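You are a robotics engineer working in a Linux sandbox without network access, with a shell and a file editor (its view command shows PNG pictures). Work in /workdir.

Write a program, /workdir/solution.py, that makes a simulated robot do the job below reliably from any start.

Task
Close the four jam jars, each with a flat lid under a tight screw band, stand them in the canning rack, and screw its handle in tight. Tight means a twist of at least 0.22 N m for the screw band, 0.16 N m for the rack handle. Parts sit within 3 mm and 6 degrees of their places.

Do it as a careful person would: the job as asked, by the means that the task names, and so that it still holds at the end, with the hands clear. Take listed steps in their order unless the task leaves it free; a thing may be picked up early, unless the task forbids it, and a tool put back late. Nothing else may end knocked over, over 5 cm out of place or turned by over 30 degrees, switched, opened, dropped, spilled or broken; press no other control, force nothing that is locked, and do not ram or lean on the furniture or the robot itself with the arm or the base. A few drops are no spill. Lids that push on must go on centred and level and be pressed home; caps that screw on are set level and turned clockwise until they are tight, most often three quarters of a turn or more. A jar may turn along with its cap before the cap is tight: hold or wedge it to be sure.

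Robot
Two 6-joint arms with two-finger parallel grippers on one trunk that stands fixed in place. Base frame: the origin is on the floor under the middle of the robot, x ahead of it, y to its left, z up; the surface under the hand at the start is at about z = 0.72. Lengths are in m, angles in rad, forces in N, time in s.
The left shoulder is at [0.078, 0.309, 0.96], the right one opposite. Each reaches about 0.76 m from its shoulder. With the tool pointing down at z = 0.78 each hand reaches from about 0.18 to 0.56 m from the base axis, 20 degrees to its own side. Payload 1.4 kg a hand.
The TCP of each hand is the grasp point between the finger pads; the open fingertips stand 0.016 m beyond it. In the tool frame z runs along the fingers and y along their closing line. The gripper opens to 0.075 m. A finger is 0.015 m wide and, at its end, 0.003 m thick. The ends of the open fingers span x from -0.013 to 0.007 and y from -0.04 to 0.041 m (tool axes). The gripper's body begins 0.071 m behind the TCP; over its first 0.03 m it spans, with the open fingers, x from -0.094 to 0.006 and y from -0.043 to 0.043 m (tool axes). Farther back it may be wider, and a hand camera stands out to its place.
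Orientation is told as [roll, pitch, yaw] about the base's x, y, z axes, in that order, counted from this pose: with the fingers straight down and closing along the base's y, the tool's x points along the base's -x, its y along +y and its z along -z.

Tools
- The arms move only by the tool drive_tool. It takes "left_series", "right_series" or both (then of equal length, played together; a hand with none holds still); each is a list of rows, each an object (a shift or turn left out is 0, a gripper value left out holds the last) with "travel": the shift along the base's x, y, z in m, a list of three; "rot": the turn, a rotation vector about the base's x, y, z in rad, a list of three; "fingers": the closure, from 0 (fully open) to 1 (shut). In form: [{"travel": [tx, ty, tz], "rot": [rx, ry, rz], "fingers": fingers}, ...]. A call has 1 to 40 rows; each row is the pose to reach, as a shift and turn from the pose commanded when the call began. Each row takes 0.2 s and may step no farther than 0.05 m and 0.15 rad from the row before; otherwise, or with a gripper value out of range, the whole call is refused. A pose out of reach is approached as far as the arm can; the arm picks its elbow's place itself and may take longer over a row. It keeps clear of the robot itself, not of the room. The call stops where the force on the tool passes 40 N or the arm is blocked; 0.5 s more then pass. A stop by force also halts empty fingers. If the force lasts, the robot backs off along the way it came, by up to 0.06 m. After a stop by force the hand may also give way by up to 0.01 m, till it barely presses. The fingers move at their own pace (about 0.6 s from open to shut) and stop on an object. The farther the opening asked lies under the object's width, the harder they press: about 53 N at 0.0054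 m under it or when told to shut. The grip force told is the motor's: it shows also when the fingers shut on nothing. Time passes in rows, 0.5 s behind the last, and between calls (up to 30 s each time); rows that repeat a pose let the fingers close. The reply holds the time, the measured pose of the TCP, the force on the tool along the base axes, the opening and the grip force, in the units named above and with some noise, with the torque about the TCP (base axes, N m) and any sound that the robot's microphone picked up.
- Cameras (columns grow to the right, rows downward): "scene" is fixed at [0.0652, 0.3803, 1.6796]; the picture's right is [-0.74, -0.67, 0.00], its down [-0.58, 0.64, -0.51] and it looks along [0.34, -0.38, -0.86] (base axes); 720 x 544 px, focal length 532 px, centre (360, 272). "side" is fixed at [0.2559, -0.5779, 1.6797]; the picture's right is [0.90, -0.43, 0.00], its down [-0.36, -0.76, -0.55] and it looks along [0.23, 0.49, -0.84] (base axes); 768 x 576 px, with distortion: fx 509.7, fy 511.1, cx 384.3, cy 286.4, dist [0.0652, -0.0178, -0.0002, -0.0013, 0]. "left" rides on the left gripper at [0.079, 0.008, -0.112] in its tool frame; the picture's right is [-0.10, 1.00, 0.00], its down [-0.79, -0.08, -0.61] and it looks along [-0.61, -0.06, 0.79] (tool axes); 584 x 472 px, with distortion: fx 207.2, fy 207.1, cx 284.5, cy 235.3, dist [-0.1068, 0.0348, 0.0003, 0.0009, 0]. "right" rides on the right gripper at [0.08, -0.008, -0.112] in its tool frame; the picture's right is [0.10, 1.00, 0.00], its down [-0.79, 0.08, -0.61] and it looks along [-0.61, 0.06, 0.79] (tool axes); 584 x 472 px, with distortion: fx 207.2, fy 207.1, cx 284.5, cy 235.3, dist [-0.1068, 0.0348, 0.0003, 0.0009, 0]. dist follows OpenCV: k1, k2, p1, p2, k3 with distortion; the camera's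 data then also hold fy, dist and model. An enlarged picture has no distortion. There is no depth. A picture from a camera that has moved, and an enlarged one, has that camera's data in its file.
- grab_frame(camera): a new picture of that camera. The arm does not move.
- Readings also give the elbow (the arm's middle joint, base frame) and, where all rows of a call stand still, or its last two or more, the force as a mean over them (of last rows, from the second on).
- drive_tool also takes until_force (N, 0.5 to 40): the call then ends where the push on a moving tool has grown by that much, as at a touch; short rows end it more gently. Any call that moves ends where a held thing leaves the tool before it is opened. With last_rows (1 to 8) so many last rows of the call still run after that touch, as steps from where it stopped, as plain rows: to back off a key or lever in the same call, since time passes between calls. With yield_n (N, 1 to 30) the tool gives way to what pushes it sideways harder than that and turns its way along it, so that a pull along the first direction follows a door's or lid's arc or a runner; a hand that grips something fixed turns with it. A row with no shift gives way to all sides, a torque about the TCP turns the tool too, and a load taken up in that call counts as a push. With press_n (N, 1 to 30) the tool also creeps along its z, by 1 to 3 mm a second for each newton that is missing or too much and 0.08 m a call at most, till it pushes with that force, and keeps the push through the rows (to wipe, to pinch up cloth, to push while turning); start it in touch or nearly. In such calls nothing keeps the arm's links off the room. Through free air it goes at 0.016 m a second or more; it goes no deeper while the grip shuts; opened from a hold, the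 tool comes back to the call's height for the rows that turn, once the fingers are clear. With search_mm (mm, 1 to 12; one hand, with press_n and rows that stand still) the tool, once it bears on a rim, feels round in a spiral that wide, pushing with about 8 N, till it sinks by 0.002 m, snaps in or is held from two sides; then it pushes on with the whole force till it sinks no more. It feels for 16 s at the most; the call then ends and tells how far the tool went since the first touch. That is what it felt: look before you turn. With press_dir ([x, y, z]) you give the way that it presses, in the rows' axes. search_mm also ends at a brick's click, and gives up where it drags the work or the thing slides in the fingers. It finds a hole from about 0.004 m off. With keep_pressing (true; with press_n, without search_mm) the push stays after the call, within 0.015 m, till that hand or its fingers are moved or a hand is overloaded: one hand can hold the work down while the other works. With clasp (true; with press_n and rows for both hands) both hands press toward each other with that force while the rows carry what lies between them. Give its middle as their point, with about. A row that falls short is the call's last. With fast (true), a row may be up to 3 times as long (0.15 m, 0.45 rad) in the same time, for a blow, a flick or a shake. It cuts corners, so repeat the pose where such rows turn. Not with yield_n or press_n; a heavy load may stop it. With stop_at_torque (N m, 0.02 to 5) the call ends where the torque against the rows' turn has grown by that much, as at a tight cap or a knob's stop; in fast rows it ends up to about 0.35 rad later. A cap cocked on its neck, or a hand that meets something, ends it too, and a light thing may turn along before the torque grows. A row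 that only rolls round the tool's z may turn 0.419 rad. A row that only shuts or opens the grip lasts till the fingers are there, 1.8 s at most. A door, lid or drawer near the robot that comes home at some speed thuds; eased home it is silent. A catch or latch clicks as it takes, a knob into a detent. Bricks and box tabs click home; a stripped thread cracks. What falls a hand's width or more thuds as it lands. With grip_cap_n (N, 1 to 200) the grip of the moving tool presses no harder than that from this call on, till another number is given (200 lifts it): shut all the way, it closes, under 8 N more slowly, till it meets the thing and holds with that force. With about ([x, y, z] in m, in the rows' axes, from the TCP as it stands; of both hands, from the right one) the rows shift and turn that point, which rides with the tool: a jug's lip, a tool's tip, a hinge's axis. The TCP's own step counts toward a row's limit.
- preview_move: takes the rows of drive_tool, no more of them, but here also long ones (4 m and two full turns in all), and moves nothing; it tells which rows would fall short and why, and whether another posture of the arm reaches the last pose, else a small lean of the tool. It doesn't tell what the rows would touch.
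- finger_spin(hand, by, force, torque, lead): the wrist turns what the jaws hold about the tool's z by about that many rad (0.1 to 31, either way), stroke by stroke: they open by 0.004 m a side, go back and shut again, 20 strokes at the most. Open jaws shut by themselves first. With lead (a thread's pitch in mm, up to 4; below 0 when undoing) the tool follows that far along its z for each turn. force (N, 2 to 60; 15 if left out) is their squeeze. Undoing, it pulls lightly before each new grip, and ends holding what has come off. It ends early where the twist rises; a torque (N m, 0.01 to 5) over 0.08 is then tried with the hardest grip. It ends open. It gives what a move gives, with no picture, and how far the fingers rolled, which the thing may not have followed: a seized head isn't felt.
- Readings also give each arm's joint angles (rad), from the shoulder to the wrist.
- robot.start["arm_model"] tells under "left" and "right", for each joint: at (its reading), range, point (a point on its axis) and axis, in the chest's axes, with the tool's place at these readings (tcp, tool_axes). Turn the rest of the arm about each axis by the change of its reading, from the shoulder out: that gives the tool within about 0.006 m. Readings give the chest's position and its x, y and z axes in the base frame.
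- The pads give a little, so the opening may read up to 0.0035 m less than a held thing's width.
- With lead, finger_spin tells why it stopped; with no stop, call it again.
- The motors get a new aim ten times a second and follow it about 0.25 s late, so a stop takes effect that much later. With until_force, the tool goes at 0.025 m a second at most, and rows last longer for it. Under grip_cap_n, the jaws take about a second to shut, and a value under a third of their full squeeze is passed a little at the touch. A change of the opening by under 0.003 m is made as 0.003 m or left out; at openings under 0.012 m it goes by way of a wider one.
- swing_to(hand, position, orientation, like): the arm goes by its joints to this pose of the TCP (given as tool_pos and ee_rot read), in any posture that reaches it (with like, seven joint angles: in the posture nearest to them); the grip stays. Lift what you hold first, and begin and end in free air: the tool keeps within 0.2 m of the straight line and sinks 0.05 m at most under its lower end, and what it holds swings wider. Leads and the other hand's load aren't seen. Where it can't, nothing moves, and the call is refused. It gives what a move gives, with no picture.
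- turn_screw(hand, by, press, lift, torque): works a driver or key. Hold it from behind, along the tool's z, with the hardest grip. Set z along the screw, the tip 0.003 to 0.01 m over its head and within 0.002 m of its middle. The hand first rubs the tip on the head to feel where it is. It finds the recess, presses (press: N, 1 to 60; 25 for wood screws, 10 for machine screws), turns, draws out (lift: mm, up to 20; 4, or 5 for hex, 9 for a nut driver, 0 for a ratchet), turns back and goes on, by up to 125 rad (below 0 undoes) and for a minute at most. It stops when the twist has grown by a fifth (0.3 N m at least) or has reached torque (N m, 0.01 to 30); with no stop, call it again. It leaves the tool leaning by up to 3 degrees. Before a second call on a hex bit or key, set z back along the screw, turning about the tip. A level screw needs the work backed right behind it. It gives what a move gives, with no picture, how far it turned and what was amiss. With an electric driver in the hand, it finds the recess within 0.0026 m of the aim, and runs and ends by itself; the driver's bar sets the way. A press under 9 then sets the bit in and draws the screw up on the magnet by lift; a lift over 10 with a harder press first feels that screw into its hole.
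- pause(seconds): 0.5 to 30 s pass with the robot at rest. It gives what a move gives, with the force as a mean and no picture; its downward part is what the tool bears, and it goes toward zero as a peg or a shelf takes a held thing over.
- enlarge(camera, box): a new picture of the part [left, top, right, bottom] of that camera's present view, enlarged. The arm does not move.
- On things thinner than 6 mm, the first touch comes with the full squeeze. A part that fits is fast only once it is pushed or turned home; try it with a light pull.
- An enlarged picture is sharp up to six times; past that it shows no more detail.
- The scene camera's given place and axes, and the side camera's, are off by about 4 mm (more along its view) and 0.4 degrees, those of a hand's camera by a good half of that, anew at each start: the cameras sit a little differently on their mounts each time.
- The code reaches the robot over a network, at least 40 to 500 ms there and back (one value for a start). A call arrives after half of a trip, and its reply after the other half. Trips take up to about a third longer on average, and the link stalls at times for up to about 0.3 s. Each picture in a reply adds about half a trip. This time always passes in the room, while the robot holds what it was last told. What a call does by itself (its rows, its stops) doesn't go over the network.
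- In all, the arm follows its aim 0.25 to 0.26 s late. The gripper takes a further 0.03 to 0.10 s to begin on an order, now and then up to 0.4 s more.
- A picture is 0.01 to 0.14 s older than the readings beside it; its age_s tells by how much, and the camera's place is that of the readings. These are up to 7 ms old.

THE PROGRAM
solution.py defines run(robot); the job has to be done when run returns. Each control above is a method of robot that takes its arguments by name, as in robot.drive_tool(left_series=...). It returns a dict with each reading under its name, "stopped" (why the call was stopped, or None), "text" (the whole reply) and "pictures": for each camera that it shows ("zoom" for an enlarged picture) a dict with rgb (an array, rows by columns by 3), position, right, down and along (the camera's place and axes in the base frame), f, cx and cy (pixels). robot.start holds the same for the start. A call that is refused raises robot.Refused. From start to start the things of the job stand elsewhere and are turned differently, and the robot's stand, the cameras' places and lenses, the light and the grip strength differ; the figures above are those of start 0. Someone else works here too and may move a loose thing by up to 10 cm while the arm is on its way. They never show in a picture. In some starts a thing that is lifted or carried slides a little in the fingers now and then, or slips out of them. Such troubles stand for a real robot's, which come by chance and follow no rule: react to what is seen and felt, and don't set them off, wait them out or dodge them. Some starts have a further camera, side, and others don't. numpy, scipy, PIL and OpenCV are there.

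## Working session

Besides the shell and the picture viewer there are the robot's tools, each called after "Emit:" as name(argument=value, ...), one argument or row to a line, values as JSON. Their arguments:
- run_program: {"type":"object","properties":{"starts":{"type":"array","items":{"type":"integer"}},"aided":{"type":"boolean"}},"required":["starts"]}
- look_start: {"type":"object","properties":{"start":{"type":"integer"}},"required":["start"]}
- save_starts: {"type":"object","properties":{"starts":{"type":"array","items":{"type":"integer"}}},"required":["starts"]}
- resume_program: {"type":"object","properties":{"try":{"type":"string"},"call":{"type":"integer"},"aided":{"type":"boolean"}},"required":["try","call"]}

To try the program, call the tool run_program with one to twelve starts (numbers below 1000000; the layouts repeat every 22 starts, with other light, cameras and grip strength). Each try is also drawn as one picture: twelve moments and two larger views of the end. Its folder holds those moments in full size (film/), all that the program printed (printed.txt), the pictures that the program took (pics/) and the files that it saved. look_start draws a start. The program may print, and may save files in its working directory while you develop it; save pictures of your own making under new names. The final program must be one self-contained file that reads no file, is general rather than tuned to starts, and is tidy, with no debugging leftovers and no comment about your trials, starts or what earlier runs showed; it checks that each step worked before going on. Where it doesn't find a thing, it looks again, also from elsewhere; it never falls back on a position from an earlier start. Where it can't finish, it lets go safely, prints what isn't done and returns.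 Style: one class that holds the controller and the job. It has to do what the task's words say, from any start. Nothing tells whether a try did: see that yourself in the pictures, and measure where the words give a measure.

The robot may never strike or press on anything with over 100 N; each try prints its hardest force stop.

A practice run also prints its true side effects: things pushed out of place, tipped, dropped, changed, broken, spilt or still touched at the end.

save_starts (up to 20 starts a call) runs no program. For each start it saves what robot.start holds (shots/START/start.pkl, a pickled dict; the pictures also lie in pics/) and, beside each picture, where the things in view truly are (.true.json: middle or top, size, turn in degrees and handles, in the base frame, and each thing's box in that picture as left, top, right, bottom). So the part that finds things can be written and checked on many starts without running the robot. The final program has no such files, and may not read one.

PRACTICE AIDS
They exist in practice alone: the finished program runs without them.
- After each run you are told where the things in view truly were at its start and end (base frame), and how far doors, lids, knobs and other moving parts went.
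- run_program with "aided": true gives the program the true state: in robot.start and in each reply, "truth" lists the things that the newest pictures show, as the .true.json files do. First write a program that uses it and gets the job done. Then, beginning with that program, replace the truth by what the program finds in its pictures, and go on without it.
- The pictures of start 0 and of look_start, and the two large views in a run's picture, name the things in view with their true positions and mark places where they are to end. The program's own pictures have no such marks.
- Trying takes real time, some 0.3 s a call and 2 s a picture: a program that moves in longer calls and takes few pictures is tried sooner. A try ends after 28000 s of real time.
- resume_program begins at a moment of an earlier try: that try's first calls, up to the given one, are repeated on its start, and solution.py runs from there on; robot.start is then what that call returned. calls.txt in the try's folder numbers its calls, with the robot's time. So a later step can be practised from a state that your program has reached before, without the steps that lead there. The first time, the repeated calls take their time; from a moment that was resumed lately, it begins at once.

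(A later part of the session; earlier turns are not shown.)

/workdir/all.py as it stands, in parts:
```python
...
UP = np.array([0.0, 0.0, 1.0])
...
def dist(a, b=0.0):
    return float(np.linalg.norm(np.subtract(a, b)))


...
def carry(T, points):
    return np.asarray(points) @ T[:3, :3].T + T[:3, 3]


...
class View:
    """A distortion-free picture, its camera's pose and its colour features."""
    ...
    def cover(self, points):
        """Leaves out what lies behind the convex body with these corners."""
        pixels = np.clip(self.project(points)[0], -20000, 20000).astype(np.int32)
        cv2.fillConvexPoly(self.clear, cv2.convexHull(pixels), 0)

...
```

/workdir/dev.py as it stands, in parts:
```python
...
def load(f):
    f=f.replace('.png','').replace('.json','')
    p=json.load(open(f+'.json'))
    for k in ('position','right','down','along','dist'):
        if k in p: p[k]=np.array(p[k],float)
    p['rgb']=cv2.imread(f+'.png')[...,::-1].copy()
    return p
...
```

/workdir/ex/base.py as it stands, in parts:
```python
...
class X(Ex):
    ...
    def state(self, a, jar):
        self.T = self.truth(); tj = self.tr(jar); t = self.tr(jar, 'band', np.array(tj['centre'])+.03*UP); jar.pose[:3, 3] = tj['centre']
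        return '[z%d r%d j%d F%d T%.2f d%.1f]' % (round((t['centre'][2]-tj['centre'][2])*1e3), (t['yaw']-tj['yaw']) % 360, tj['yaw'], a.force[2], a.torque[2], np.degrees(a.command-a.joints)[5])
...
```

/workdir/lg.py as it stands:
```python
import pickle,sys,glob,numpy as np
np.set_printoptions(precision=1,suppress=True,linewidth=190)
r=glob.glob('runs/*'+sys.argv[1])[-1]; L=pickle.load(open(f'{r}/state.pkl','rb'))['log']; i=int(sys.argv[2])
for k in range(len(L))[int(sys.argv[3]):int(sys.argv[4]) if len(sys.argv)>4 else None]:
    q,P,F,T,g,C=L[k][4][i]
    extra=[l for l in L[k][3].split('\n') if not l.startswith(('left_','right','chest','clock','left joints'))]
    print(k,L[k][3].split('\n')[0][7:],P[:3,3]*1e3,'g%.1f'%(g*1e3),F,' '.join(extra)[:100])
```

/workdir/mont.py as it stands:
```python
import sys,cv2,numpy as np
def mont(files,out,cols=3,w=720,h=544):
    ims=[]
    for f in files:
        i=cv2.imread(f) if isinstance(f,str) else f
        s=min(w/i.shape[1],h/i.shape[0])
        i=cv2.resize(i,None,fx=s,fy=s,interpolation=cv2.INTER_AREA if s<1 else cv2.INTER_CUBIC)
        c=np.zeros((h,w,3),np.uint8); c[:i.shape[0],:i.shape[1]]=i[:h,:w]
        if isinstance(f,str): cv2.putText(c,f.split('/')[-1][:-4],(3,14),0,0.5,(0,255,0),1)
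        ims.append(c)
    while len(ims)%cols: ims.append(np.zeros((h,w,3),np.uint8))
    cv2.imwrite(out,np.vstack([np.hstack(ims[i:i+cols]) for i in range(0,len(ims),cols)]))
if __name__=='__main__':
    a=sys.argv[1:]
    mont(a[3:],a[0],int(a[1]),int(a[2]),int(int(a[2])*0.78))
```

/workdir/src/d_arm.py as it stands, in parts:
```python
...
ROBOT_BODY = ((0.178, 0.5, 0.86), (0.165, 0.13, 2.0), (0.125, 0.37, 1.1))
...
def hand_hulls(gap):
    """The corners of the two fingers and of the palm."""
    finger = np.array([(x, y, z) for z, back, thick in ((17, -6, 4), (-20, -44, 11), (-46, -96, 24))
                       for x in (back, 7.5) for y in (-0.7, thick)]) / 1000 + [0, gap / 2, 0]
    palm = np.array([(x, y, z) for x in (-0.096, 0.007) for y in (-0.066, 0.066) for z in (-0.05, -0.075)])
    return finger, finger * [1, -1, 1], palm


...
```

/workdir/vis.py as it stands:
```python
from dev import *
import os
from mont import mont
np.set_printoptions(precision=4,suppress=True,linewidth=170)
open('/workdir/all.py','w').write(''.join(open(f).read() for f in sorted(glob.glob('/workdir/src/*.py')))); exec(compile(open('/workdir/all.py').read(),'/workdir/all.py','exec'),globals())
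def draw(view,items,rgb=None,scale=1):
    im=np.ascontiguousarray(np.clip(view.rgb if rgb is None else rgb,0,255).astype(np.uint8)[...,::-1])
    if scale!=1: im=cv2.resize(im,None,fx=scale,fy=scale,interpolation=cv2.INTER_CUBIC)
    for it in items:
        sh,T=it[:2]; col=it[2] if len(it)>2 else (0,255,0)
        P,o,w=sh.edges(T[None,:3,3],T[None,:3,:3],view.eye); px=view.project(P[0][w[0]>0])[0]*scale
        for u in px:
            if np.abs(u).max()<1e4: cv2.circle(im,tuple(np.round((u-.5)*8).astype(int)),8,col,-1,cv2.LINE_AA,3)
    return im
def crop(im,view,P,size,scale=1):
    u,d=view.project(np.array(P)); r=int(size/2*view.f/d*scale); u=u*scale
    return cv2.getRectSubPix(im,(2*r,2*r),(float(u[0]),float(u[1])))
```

Emit:
run_program(
  starts=[7,0],
  aided=true,
)

```text
start 7: the program ran to its end; ended at 439 s after 292 calls; force stops 0; side effects: none; picture: runs/019_start7/film.png
truly, at the start (base frame, m): canning rack middle [0.453, -0.067, 0.737], turned -154.0 degrees; strawberry jam jar middle [0.631, 0.117, 0.769], turned 19.0 degrees; flat lid middle [0.558, 0.155, 0.747], turned -90.0 degrees; strawberry jam jar middle [0.652, 0.295, 0.769], turned 98.0 degrees; flat lid middle [0.558, 0.235, 0.747], turned -90.0 degrees; strawberry jam jar middle [0.659, -0.457, 0.769], turned -21.0 degrees; flat lid middle [0.558, -0.275, 0.747], turned -90.0 degrees; strawberry jam jar middle [0.671, -0.36, 0.769], turned 11.0 degrees; flat lid middle [0.558, -0.355, 0.747], turned -90.0 degrees; screw band middle [0.42, 0.113, 0.738], turned -8.0 degrees; screw band middle [0.572, 0.321, 0.743], turned -82.0 degrees; screw band middle [0.475, -0.275, 0.743], turned -90.0 degrees; screw band middle [0.452, -0.455, 0.743],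 turned 151.0 degrees; rack handle middle [0.589, -0.494, 0.74], turned -48.0 degrees; jam jar board middle [0.563, 0.23, 0.732], turned -90.0 degrees; jam jar board middle [0.563, -0.35, 0.733], turned -90.0 degrees
truly, at the end (base frame, m): canning rack middle [0.453, -0.067, 0.737], turned -154.0 degrees; strawberry jam jar middle [0.283, 0.182, 0.753], turned 178.0 degrees; flat lid middle [0.283, 0.183, 0.786], turned 23.0 degrees; strawberry jam jar middle [0.652, 0.295, 0.769], turned 98.0 degrees; flat lid middle [0.558, 0.235, 0.747], turned -90.0 degrees; strawberry jam jar middle [0.659, -0.457, 0.769], turned -21.0 degrees; flat lid middle [0.558, -0.275, 0.747], turned -90.0 degrees; strawberry jam jar middle [0.671, -0.36, 0.769], turned 11.0 degrees; flat lid middle [0.558, -0.355, 0.747], turned -90.0 degrees; screw band middle [0.42, 0.113, 0.738], turned -8.0 degrees; screw band middle [0.283, 0.182, 0.783], turned -41.0 degrees; screw band middle [0.475, -0.275, 0.743], turned -90.0 degrees; screw band middle [0.452, -0.455, 0.743], turned 151.0 degrees; rack handle middle [0.589, -0.494, 0.74], turned -48.0 degrees; jam jar board middle [0.563, 0.23, 0.732], turned -90.0 degrees; gingerbread board middle [0.445, 0.21, 0.42], turned -90.0 degrees
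rack err [ 1.3 -1.5  0. ] -0.0 left True 8 1.6 
lid 5.8 [ 0.  0. 33.] band 4.1 [z41 r234 j-53 F8 T0.04 d-0.6] [z34 r75 j-75 F11 T0.02 d-0.4] [z32 r267 j-87 F10 T0.02 d-0.6] 
9:-28,0 7:-27,-1 8:-27,-1 5:-27,-1 9:-16,-11 6:0,-28 
do 10:-1,-43 | undo 11:0,7 15:1,6 20:6,1 [0.309 0.192 0.753]
do 17:-7,-13 24:0,-20 29:0,-19 35:-1,-19 | undo 13:0,7 15:0,8 19:0,6 23:1,6 27:0,6 31:0,6 34:3,3 [0.291 0.188 0.753]
do 33:-4,-38 | undo 11:0,7 14:-1,7 20:1,6 21:0,6 27:0,6 29:1,5 34:-1,6 [0.283 0.182 0.753]
settle 0.0007 3 n3.7 [2.5 1.4 1.2 1.4] max [2.5 1.9] fail 1
settle 0.002 10 n1.5 [1.1 1.2 1.1 0.8] max [1.7 4.6] fail 1

start 0: the program ran to its end; ended at 185 s after 123 calls; force stops 0; side effects: jj jar1 is still touched; jj lid1 is still touched; picture: runs/019_start0/film.png
truly, at the start (base frame, m): canning rack middle [0.492, -0.06, 0.737], turned -177.0 degrees; strawberry jam jar middle [0.679, 0.146, 0.769], turned -15.0 degrees; flat lid middle [0.555, 0.155, 0.747], turned -89.0 degrees; strawberry jam jar middle [0.576, 0.321, 0.769], turned -4.0 degrees; flat lid middle [0.554, 0.235, 0.747], turned -89.0 degrees; strawberry jam jar middle [0.634, -0.426, 0.769], turned -111.0 degrees; flat lid middle [0.577, -0.314, 0.747], turned -106.0 degrees; strawberry jam jar middle [0.475, -0.223, 0.769], turned -42.0 degrees; flat lid middle [0.554, -0.391, 0.747], turned -106.0 degrees; screw band middle [0.459, 0.136, 0.743], turned -18.0 degrees; screw band middle [0.432, 0.314, 0.743], turned 22.0 degrees; screw band middle [0.442, -0.467, 0.743], turned -46.0 degrees; screw band middle [0.432, -0.308, 0.741], turned -45.0 degrees; rack handle middle [0.602, -0.472, 0.749], turned 75.0 degrees; jam jar board middle [0.56, -0.388, 0.733], turned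 -106.0 degrees; jam jar board middle [0.559, 0.23, 0.732], turned -89.0 degrees
truly, at the end (base frame, m): canning rack middle [0.492, -0.06, 0.737], turned -177.0 degrees; strawberry jam jar middle [0.678, 0.146, 0.769], turned -15.0 degrees; flat lid middle [0.554, 0.155, 0.747], turned -89.0 degrees; strawberry jam jar middle [0.303, 0.191, 0.753], turned 35.0 degrees; flat lid middle [0.302, 0.19, 0.786], turned 56.0 degrees; strawberry jam jar middle [0.634, -0.426, 0.769], turned -111.0 degrees; flat lid middle [0.577, -0.314, 0.747], turned -106.0 degrees; strawberry jam jar middle [0.475, -0.223, 0.769], turned -42.0 degrees; flat lid middle [0.554, -0.391, 0.747], turned -106.0 degrees; screw band middle [0.459, 0.136, 0.743], turned -18.0 degrees; screw band middle [0.385, 0.253, 0.727], turned 8.0 degrees; screw band middle [0.442, -0.467, 0.743], turned -46.0 degrees; screw band middle [0.432, -0.308, 0.741], turned -45.0 degrees; rack handle middle [0.602, -0.472, 0.749], turned 75.0 degrees; jam jar board middle [0.559, 0.23, 0.732], turned -89.0 degrees
rack err [ 1.8 -3.   0. ] 0.4 left True 8 2.3 
(grip lid [-3. -1.  1.] 1 ) lid 5.5 [ 0.  0. 33.] band 4.4 [z42 r155 j35 F8 T0.00 d-0.2] TROUBLE the fingers missed the jar
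```

```bash
cd /workdir
cat > dd.py <<'E'
from vis import *
def data(r):
    r=glob.glob('/workdir/runs/*'+r)[-1]; D=pickle.load(open(r+'/data.pkl','rb')); fs=sorted(glob.glob(r+'/pics/*_zoom.json'),key=lambda f:int(f.split('/')[-1].split('_')[0]))
    for d in D: d['f']=fs[d['index']][:-5]
    return D
def view(d,mask=True):
    v=View(load(d['f']),d['pose'])
    if mask and d.get('tool') is not None:
        for hl in hand_hulls(d['gap']): v.cover(carry(d['tool'],hl))
    return v
def near(d,k,p): return min([t for t in d['T'] if k in t['name'] and 'board' not in t['name']],key=lambda t:dist(t['centre'],p))
E
cat > t15.py <<'E'
from dd import *
ims=[]
for r in('019_start0','019_start7','017_start0','015_start7'):
    D=data(r); i0=[i for i,d in enumerate(D) if d['kind']=='band' and d['tag']=='held'][0]
    for d in D[i0:i0+4]:
        j=near(d,'jar',[.3,.18,.753]); b=near(d,'band',np.array(j['centre'])+.035*UP); l=near(d,'lid',j['centre'])
        print(r,d['tag'],d['kind'],'band',((np.array(b['centre'])-j['centre'])*1e3).round(),b['tilt'],'lid',((np.array(l['centre'])-j['centre'])*1e3).round(),l['tilt'],j['centre'])
        if r[:3]=='019': ims.append(d['f']+'.png')
mont(ims,'v/m.png',4,400,320)
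E
python3 t15.py; python3 lg.py 019_start0 0 48 72 | cut -c1-100
```

```text
019_start0 held band band [ 1.  1. 68.] 1 lid [ 0.  1. 33.] 0 [0.304, 0.193, 0.753]
019_start0 sight jar band [ 1.  1. 68.] 1 lid [ 0.  1. 33.] 0 [0.304, 0.193, 0.753]
019_start0 sight jar band [ 80.  63. -26.] 180 lid [-1. -2. 33.] 0 [0.305, 0.19, 0.753]
019_start7 held band band [ 1.  1. 67.] 1 lid [-1.  0. 33.] 0 [0.305, 0.193, 0.753]
019_start7 sight jar band [ 1.  1. 67.] 1 lid [-1.  0. 33.] 0 [0.305, 0.193, 0.753]
019_start7 sight jar band [ 0.  0. 36.] 0 lid [ 1.  0. 33.] 0 [0.305, 0.193, 0.753]
019_start7 sight jar band [ 0.  0. 34.] 0 lid [-1.  0. 33.] 0 [0.301, 0.198, 0.753]
017_start0 held band band [ 0. -2. 68.] 0 lid [-1. -1. 33.] 0 [0.285, 0.174, 0.753]
017_start0 sight jar band [ 0. -2. 68.] 0 lid [-1. -1. 33.] 0 [0.285, 0.174, 0.753]
017_start0 sight jar band [ 0.  0. 36.] 0 lid [ 0.  0. 33.] 0 [0.284, 0.17, 0.753]
017_start0 sight jar band [ 0.  0. 34.] 0 lid [ 0.  0. 33.] 0 [0.283, 0.171, 0.753]
015_start7 held band band [-2.  4. 70.] 1 lid [ 0.  2. 33.] 0 [0.293, 0.165, 0.753]
015_start7 sight jar band [-2.  4. 70.] 1 lid [ 0.  2. 33.] 0 [0.293, 0.165, 0.753]
015_start7 sight jar band [-2.  2. 38.] 6 lid [-2.  1. 33.] 0 [0.292, 0.162, 0.753]
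015_start7 sight jar band [ 0.  0. 34.] 0 lid [ 1.  0. 33.] 0 [0.288, 0.16, 0.753]
48 130.1 [305.  194.  802.9] g61.8 [-0.4 -0.3 -0.3] 
49 132.2 [305.2 193.8 837.1] g61.8 [ 1.1  0.2 -0.3] 
50 135.8 [430.2 310.8 790.3] g74.8 [-0.1  0.4  0.7] 
51 138.8 [431.7 311.4 756.6] g74.8 [-0.9  0.1 -0.3] 
52 139.9 [431.7 311.6 755.7] g74.8 [0.6 0.1 0.4] 
53 141.9 [431.9 311.7 755.7] g55.7 [-0.6  0.  -0.3] 
54 145.5 [305.7 192.1 833.6] g55.7 [-0.5 -0.1 -0.3] 
55 148.6 [302.8 193.  810.5] g55.7 [ 0.  -0.3 -0.3] 
56 149.8 [302.5 192.2 810.6] g55.7 [-1.4  1.  -1.6] 
57 151.0 [302.8 191.5 810.9] g55.7 [ 0.5 -0.3 -0.7] 
58 152.1 [302.8 191.5 810.8] g55.7 [-1.6 -0.4 -0.5] 
59 153.3 [303.  191.5 810.8] g55.7 [-1.7 -0.8 -0.3] 
60 156.5 [301.7 194.3 806. ] g55.7 [ 0.2  1.8 10.8] 
61 157.9 [301.1 194.7 805.7] g55.7 [-1.1  0.3 10.1] 
62 164.5 [308.6 191.  805.7] g55.7 [0.4 0.5 7.7] 
63 166.5 [307.8 190.  805.2] g55.7 [0.2 0.3 8.5] 
64 168.5 [306.5 191.  805.9] g55.7 [-0.9  0.9  0.1] 
65 169.8 [306.7 191.1 806.1] g74.6 [-0.6  0.8  0.1] 
66 171.8 [308.6 189.4 826.8] g74.6 [ 0.7 -0.4  0.3] 
67 177.2 [290.4 189.2 823.9] g74.6 [-0.5 -0.2  0.7] 
68 179.2 [304.  187.7 814.9] g74.6 [-0.6 -0.1  0.5] 
69 182.0 [303.3 189.  793.2] g74.6 [-0.7  0.3 -0.5] 
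70 183.1 [303.3 189.2 792.8] g74.6 [-0.8 -0.1 -0.2] 
71 185.0 [303.6 189.1 792.9] g48.8 [-0.4 -0.2  0.5] 
```

View /workdir/v/m.png

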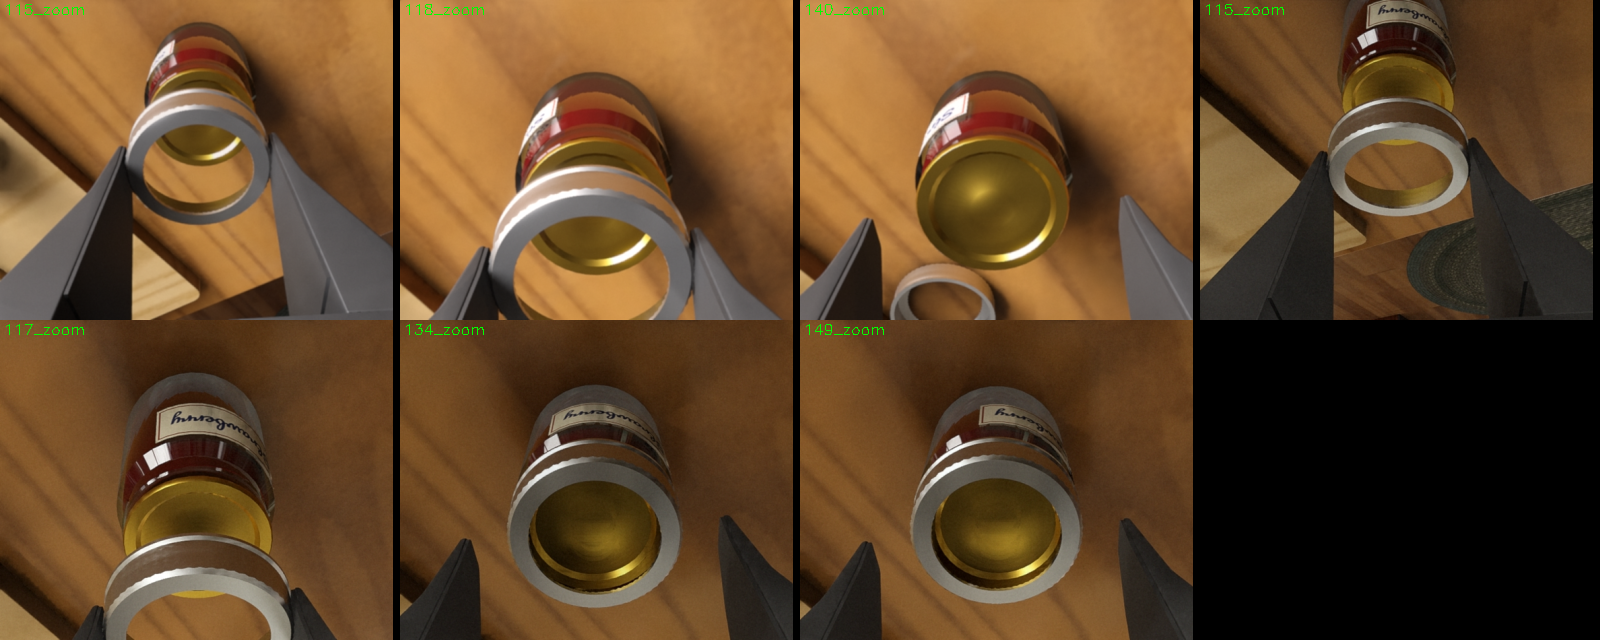

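```bash
cd /workdir; python3 - <<'E'
import pickle,numpy as np
np.set_printoptions(precision=2,suppress=True,linewidth=200)
L=pickle.load(open(f'runs/019_start7/state.pkl','rb'))['log']; o=[]
for k in range(62,len(L)-1):
    q,P,F,T,g,_=L[k][4][0]; C=L[k+1][4][0][5]; dq=np.degrees(q-L[k-1][4][0][0])[5]
    if abs(dq)>3 and g<.06 and F[2]>3: o.append('%+.0f F%.0f T%.2f d%.1f'%(dq,F[2],T[2],np.degrees(C-q)[5]))
print(' | '.join(o))
# edges: for free moves, error of final joints vs goal, by direction
import glob
for j in range(6):
    out=[]
    for r in sorted(glob.glob('runs/01[679]_*')):
        L=pickle.load(open(f'{r}/state.pkl','rb'))['log']; i=1 if '016' in r else 0; e={1:[],-1:[]}
        for k in range(2,len(L)-1):
            q,P,F,T,g,_=L[k][4][i]; C=L[k+1][4][i][5]; dq=np.degrees(q-L[k-1][4][i][0])[j]
            if abs(dq)>1 and abs(F[2])<3.5: e[int(np.sign(dq))].append(np.degrees(C-q)[j])
        out.append('%.2f±%.2f/%.2f±%.2f'%(np.median(e[1]),np.subtract(*np.percentile(e[1],[84,16]))/2,np.median(e[-1]),np.subtract(*np.percentile(e[-1],[84,16]))/2))
    print(j+1,*out)
E
cat ex/e9.py | head -50
```

```text
-159 F11 T0.09 d159.2 | -14 F9 T0.04 d-0.6 | -137 F10 T0.06 d137.4 | -24 F11 T0.02 d-0.4 | -137 F7 T0.01 d137.5 | -23 F11 T0.02 d-0.6 | -25 F9 T-0.01 d0.2 | -25 F7 T0.05 d-0.3 | -24 F8 T0.02 d-0.4 | -24 F5 T0.00 d-0.5 | -25 F9 T0.06 d0.1 | -25 F6 T0.00 d0.0 | -39 F10 T0.11 d-0.8 | +7 F11 T-0.02 d1.0 | +6 F15 T-0.08 d1.2 | +7 F20 T-0.05 d0.9 | -20 F17 T0.10 d-1.4 | -19 F24 T0.15 d-1.8 | -17 F29 T0.23 d-2.5 | -17 F35 T0.23 d-2.5 | +6 F13 T0.00 d0.8 | +6 F15 T-0.08 d0.8 | +6 F19 T-0.10 d1.3 | +6 F23 T-0.19 d1.8 | +6 F27 T-0.13 d1.8 | +5 F31 T-0.25 d2.1 | +6 F34 T-0.02 d1.6 | -42 F33 T0.19 d-1.9 | +6 F11 T-0.09 d1.4 | +6 F14 T-0.03 d1.5 | +6 F20 T-0.09 d1.7 |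 +6 F21 T-0.05 d1.6 | +6 F27 T-0.12 d2.3 | +6 F29 T-0.11 d2.2 | +5 F34 T-0.15 d2.5
1 0.10±5.65/-0.16±20.00 0.10±4.91/-0.11±17.50 -5.69±15.40/-0.19±0.99 0.02±0.18/-0.14±8.42 0.14±3.46/0.02±6.09 0.03±0.16/-0.15±5.93 0.05±2.06/-0.08±6.87
2 -0.03±8.04/0.10±1.48 -0.08±2.22/0.04±2.61 0.13±0.70/0.49±4.83 -0.05±0.27/-0.04±0.21 0.34±2.65/3.85±8.85 0.07±0.35/-0.04±0.14 -0.11±0.25/-0.00±0.20
3 0.06±0.42/-0.08±6.05 0.09±0.47/0.52±7.72 -0.69±0.50/-0.01±4.22 0.17±0.14/0.22±1.07 0.10±9.76/0.77±1.68 0.18±0.23/0.36±1.46 0.14±0.22/0.05±1.00
4 0.01±6.93/0.21±1.23 -0.40±6.93/-0.46±0.37 -1.82±10.36/0.18±0.36 -0.09±1.19/-0.26±0.23 -6.00±4.88/0.29±7.45 -0.12±1.01/-0.29±0.20 0.05±1.18/-0.30±0.31
5 -0.04±5.73/-0.03±8.58 -0.04±2.72/-0.25±11.99 0.05±8.06/-0.08±5.37 -0.04±1.45/0.02±1.25 0.37±10.61/0.15±2.69 -0.12±3.40/0.05±0.26 0.21±5.70/-0.03±2.65
6 -0.04±59.92/-0.03±72.59 -0.08±25.49/-0.07±53.21 -1.48±56.83/-0.16±70.58 -0.04±14.34/-0.13±2.96 0.05±63.69/0.05±60.39 -0.02±2.61/-0.16±14.65 0.07±70.87/-0.04±43.02

def run(robot):
    c = X(robot); c.begin(arms=(0,)); a = c.arms[0]; K = []
    def drive(path, pace, **o):
        s = c.drive(a, path, pace, **o); K.append((a.joints, a.command, a.force, a.torque, s, o.get('push'))); return s
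    try:
        near = lambda k: sorted([t for t in c.things if t.kind == k and t.place[1] > -.05 and t.t['tilt'] < 3], key=lambda t: t.place[0])
        jar, lid, band = near('jar')[0], near('lid')[0], near('band')[0]; c.jar = jar
        spot = frame([.3, .14, .753], np.eye(3))
        c.take(a, jar, spot, np.radians(np.arange(-30, 56, 5))); g = c.above(a, spot); c.down(a, g); t = c.release(a); print(t['centre'], t['tilt'])
        jar.pose = frame(jar.place, np.eye(3)); goal = shifted(jar.pose, .035*UP)
        c.take(a, lid, goal, np.radians(np.arange(-20, 31, 5))); g = c.above(a, goal); c.look(a, jar.place+.033*UP, .12); c.down(a, g); t = c.release(a, .062)
        print(((lid.place-jar.place)*1e3).round(), t['tilt']); c.look(a, jar.place+.033*UP, .12); c.things.remove(lid); jar.stage = LIDDED
        goal = shifted(jar.pose, .040*UP); c.take(a, band, goal, np.radians(np.arange(-20, 31, 5)))
        def k0(e):
            ok = e > .1; return int(np.argmax([np.cumprod(np.roll(ok[::-1], i+1-len(ok))[:24]).sum() for i in range(len(ok))]))
        g = c.above(a, goal, k0, .010); c.look(a, jar.place+.033*UP, .12); c.down(a, g)
        def show(tag, s):
            band.pose = a.pose @ a.grip; t, tj = c.tr(band), c.tr(jar)
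            print(tag, 'b', ((t['centre']-jar.place)*1e3).round(), t['tilt'], t['yaw'], 'j', tj['yaw'], 'F', a.force.round(), 'T', a.torque[2], 'd6 %.1f' % np.degrees(a.command-a.joints)[5], (s or '')[:30]); jar.pose[:3, 3] = tj['centre']
            if dist(jar.place, spot[:3, 3]) > .02: raise Trouble('drift')
        show('touch', ''); c.look(a, jar.place+.033*UP, .12); R0 = g[:3, :3]
        def at(x): return a.joints_for(frame(np.r_[jar.place[:2], a.pose[2, 3]+(a.pose[:3, :3] @ a.grip[:3, 3])[2]]-rot(-x*UP) @ R0 @ a.grip[:3, 3], rot(-x*UP) @ R0))
        def turn(x0, x1, **o): return drive([at(x) for x in np.linspace(x0, x1, 2+int(abs(x1-x0)/.15))], .8, **o)
        s = drive([a.joints], .3, push=6); show('push', s); x = 0; tight = False
        for stroke in range(4):
            F = 8 if stroke == 0 else 22
            s = drive([a.joints], .5, push=F)
            for part in range(3):
                s = turn(part*np.pi/3, (part+1)*np.pi/3, push=F, stop_at_torque=.35); show('%d.%d' % (stroke, part), s)
                if s: tight = True; break
            if tight: print(c.last['text'].split('\n')[-1])
            x = rotvec(R0 @ a.pose[:3, :3].T)[2]; x = (x+1) % (2*np.pi)-1
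            drive([a.joints], .5); c.fingers(a, .07); R0 = hand_turn(np.arctan2(g[1, 1], g[0, 1])-np.pi/2, 0); a.grip = inverse(frame(jar.place+(band.t['centre'][2]-jar.place[2]+.011)*UP, R0)) @ frame(np.r_[jar.place[:2], band.t['centre'][2]], np.eye(3))
            z = band.t['centre'][2]; pose = lambda x: frame(np.r_[jar.place[:2], z]-rot(-x*UP) @ R0 @ a.grip[:3, 3], rot(-x*UP) @ R0)
            drive([a.joints_for(pose(u)) for u in np.linspace(x, 0, 20)], 1); c.settle(a, pose(0)); c.fingers(a, 0, 45)
            if tight: break
        c.look(a, jar.place+.033*UP, .12); x = 0
        for F in (6, 12, 18, 24, 30):
            drive([a.joints], .5, push=F); show('F%d' % F, ''); s = turn(x, x+.4, push=F); x += .4; show('  turn', s)
        drive([a.joints], .5); c.release(a); c.look(a, jar.place+.033*UP, .12)
        print([l for e in c.log for l in e[3].split('\n') if 'sound' in l or 'heard' in l])
    except Trouble as e: print('TROUBLE', e)
    finally: c.save(); pickle.dump(K, open('K.pkl', 'wb'))
```

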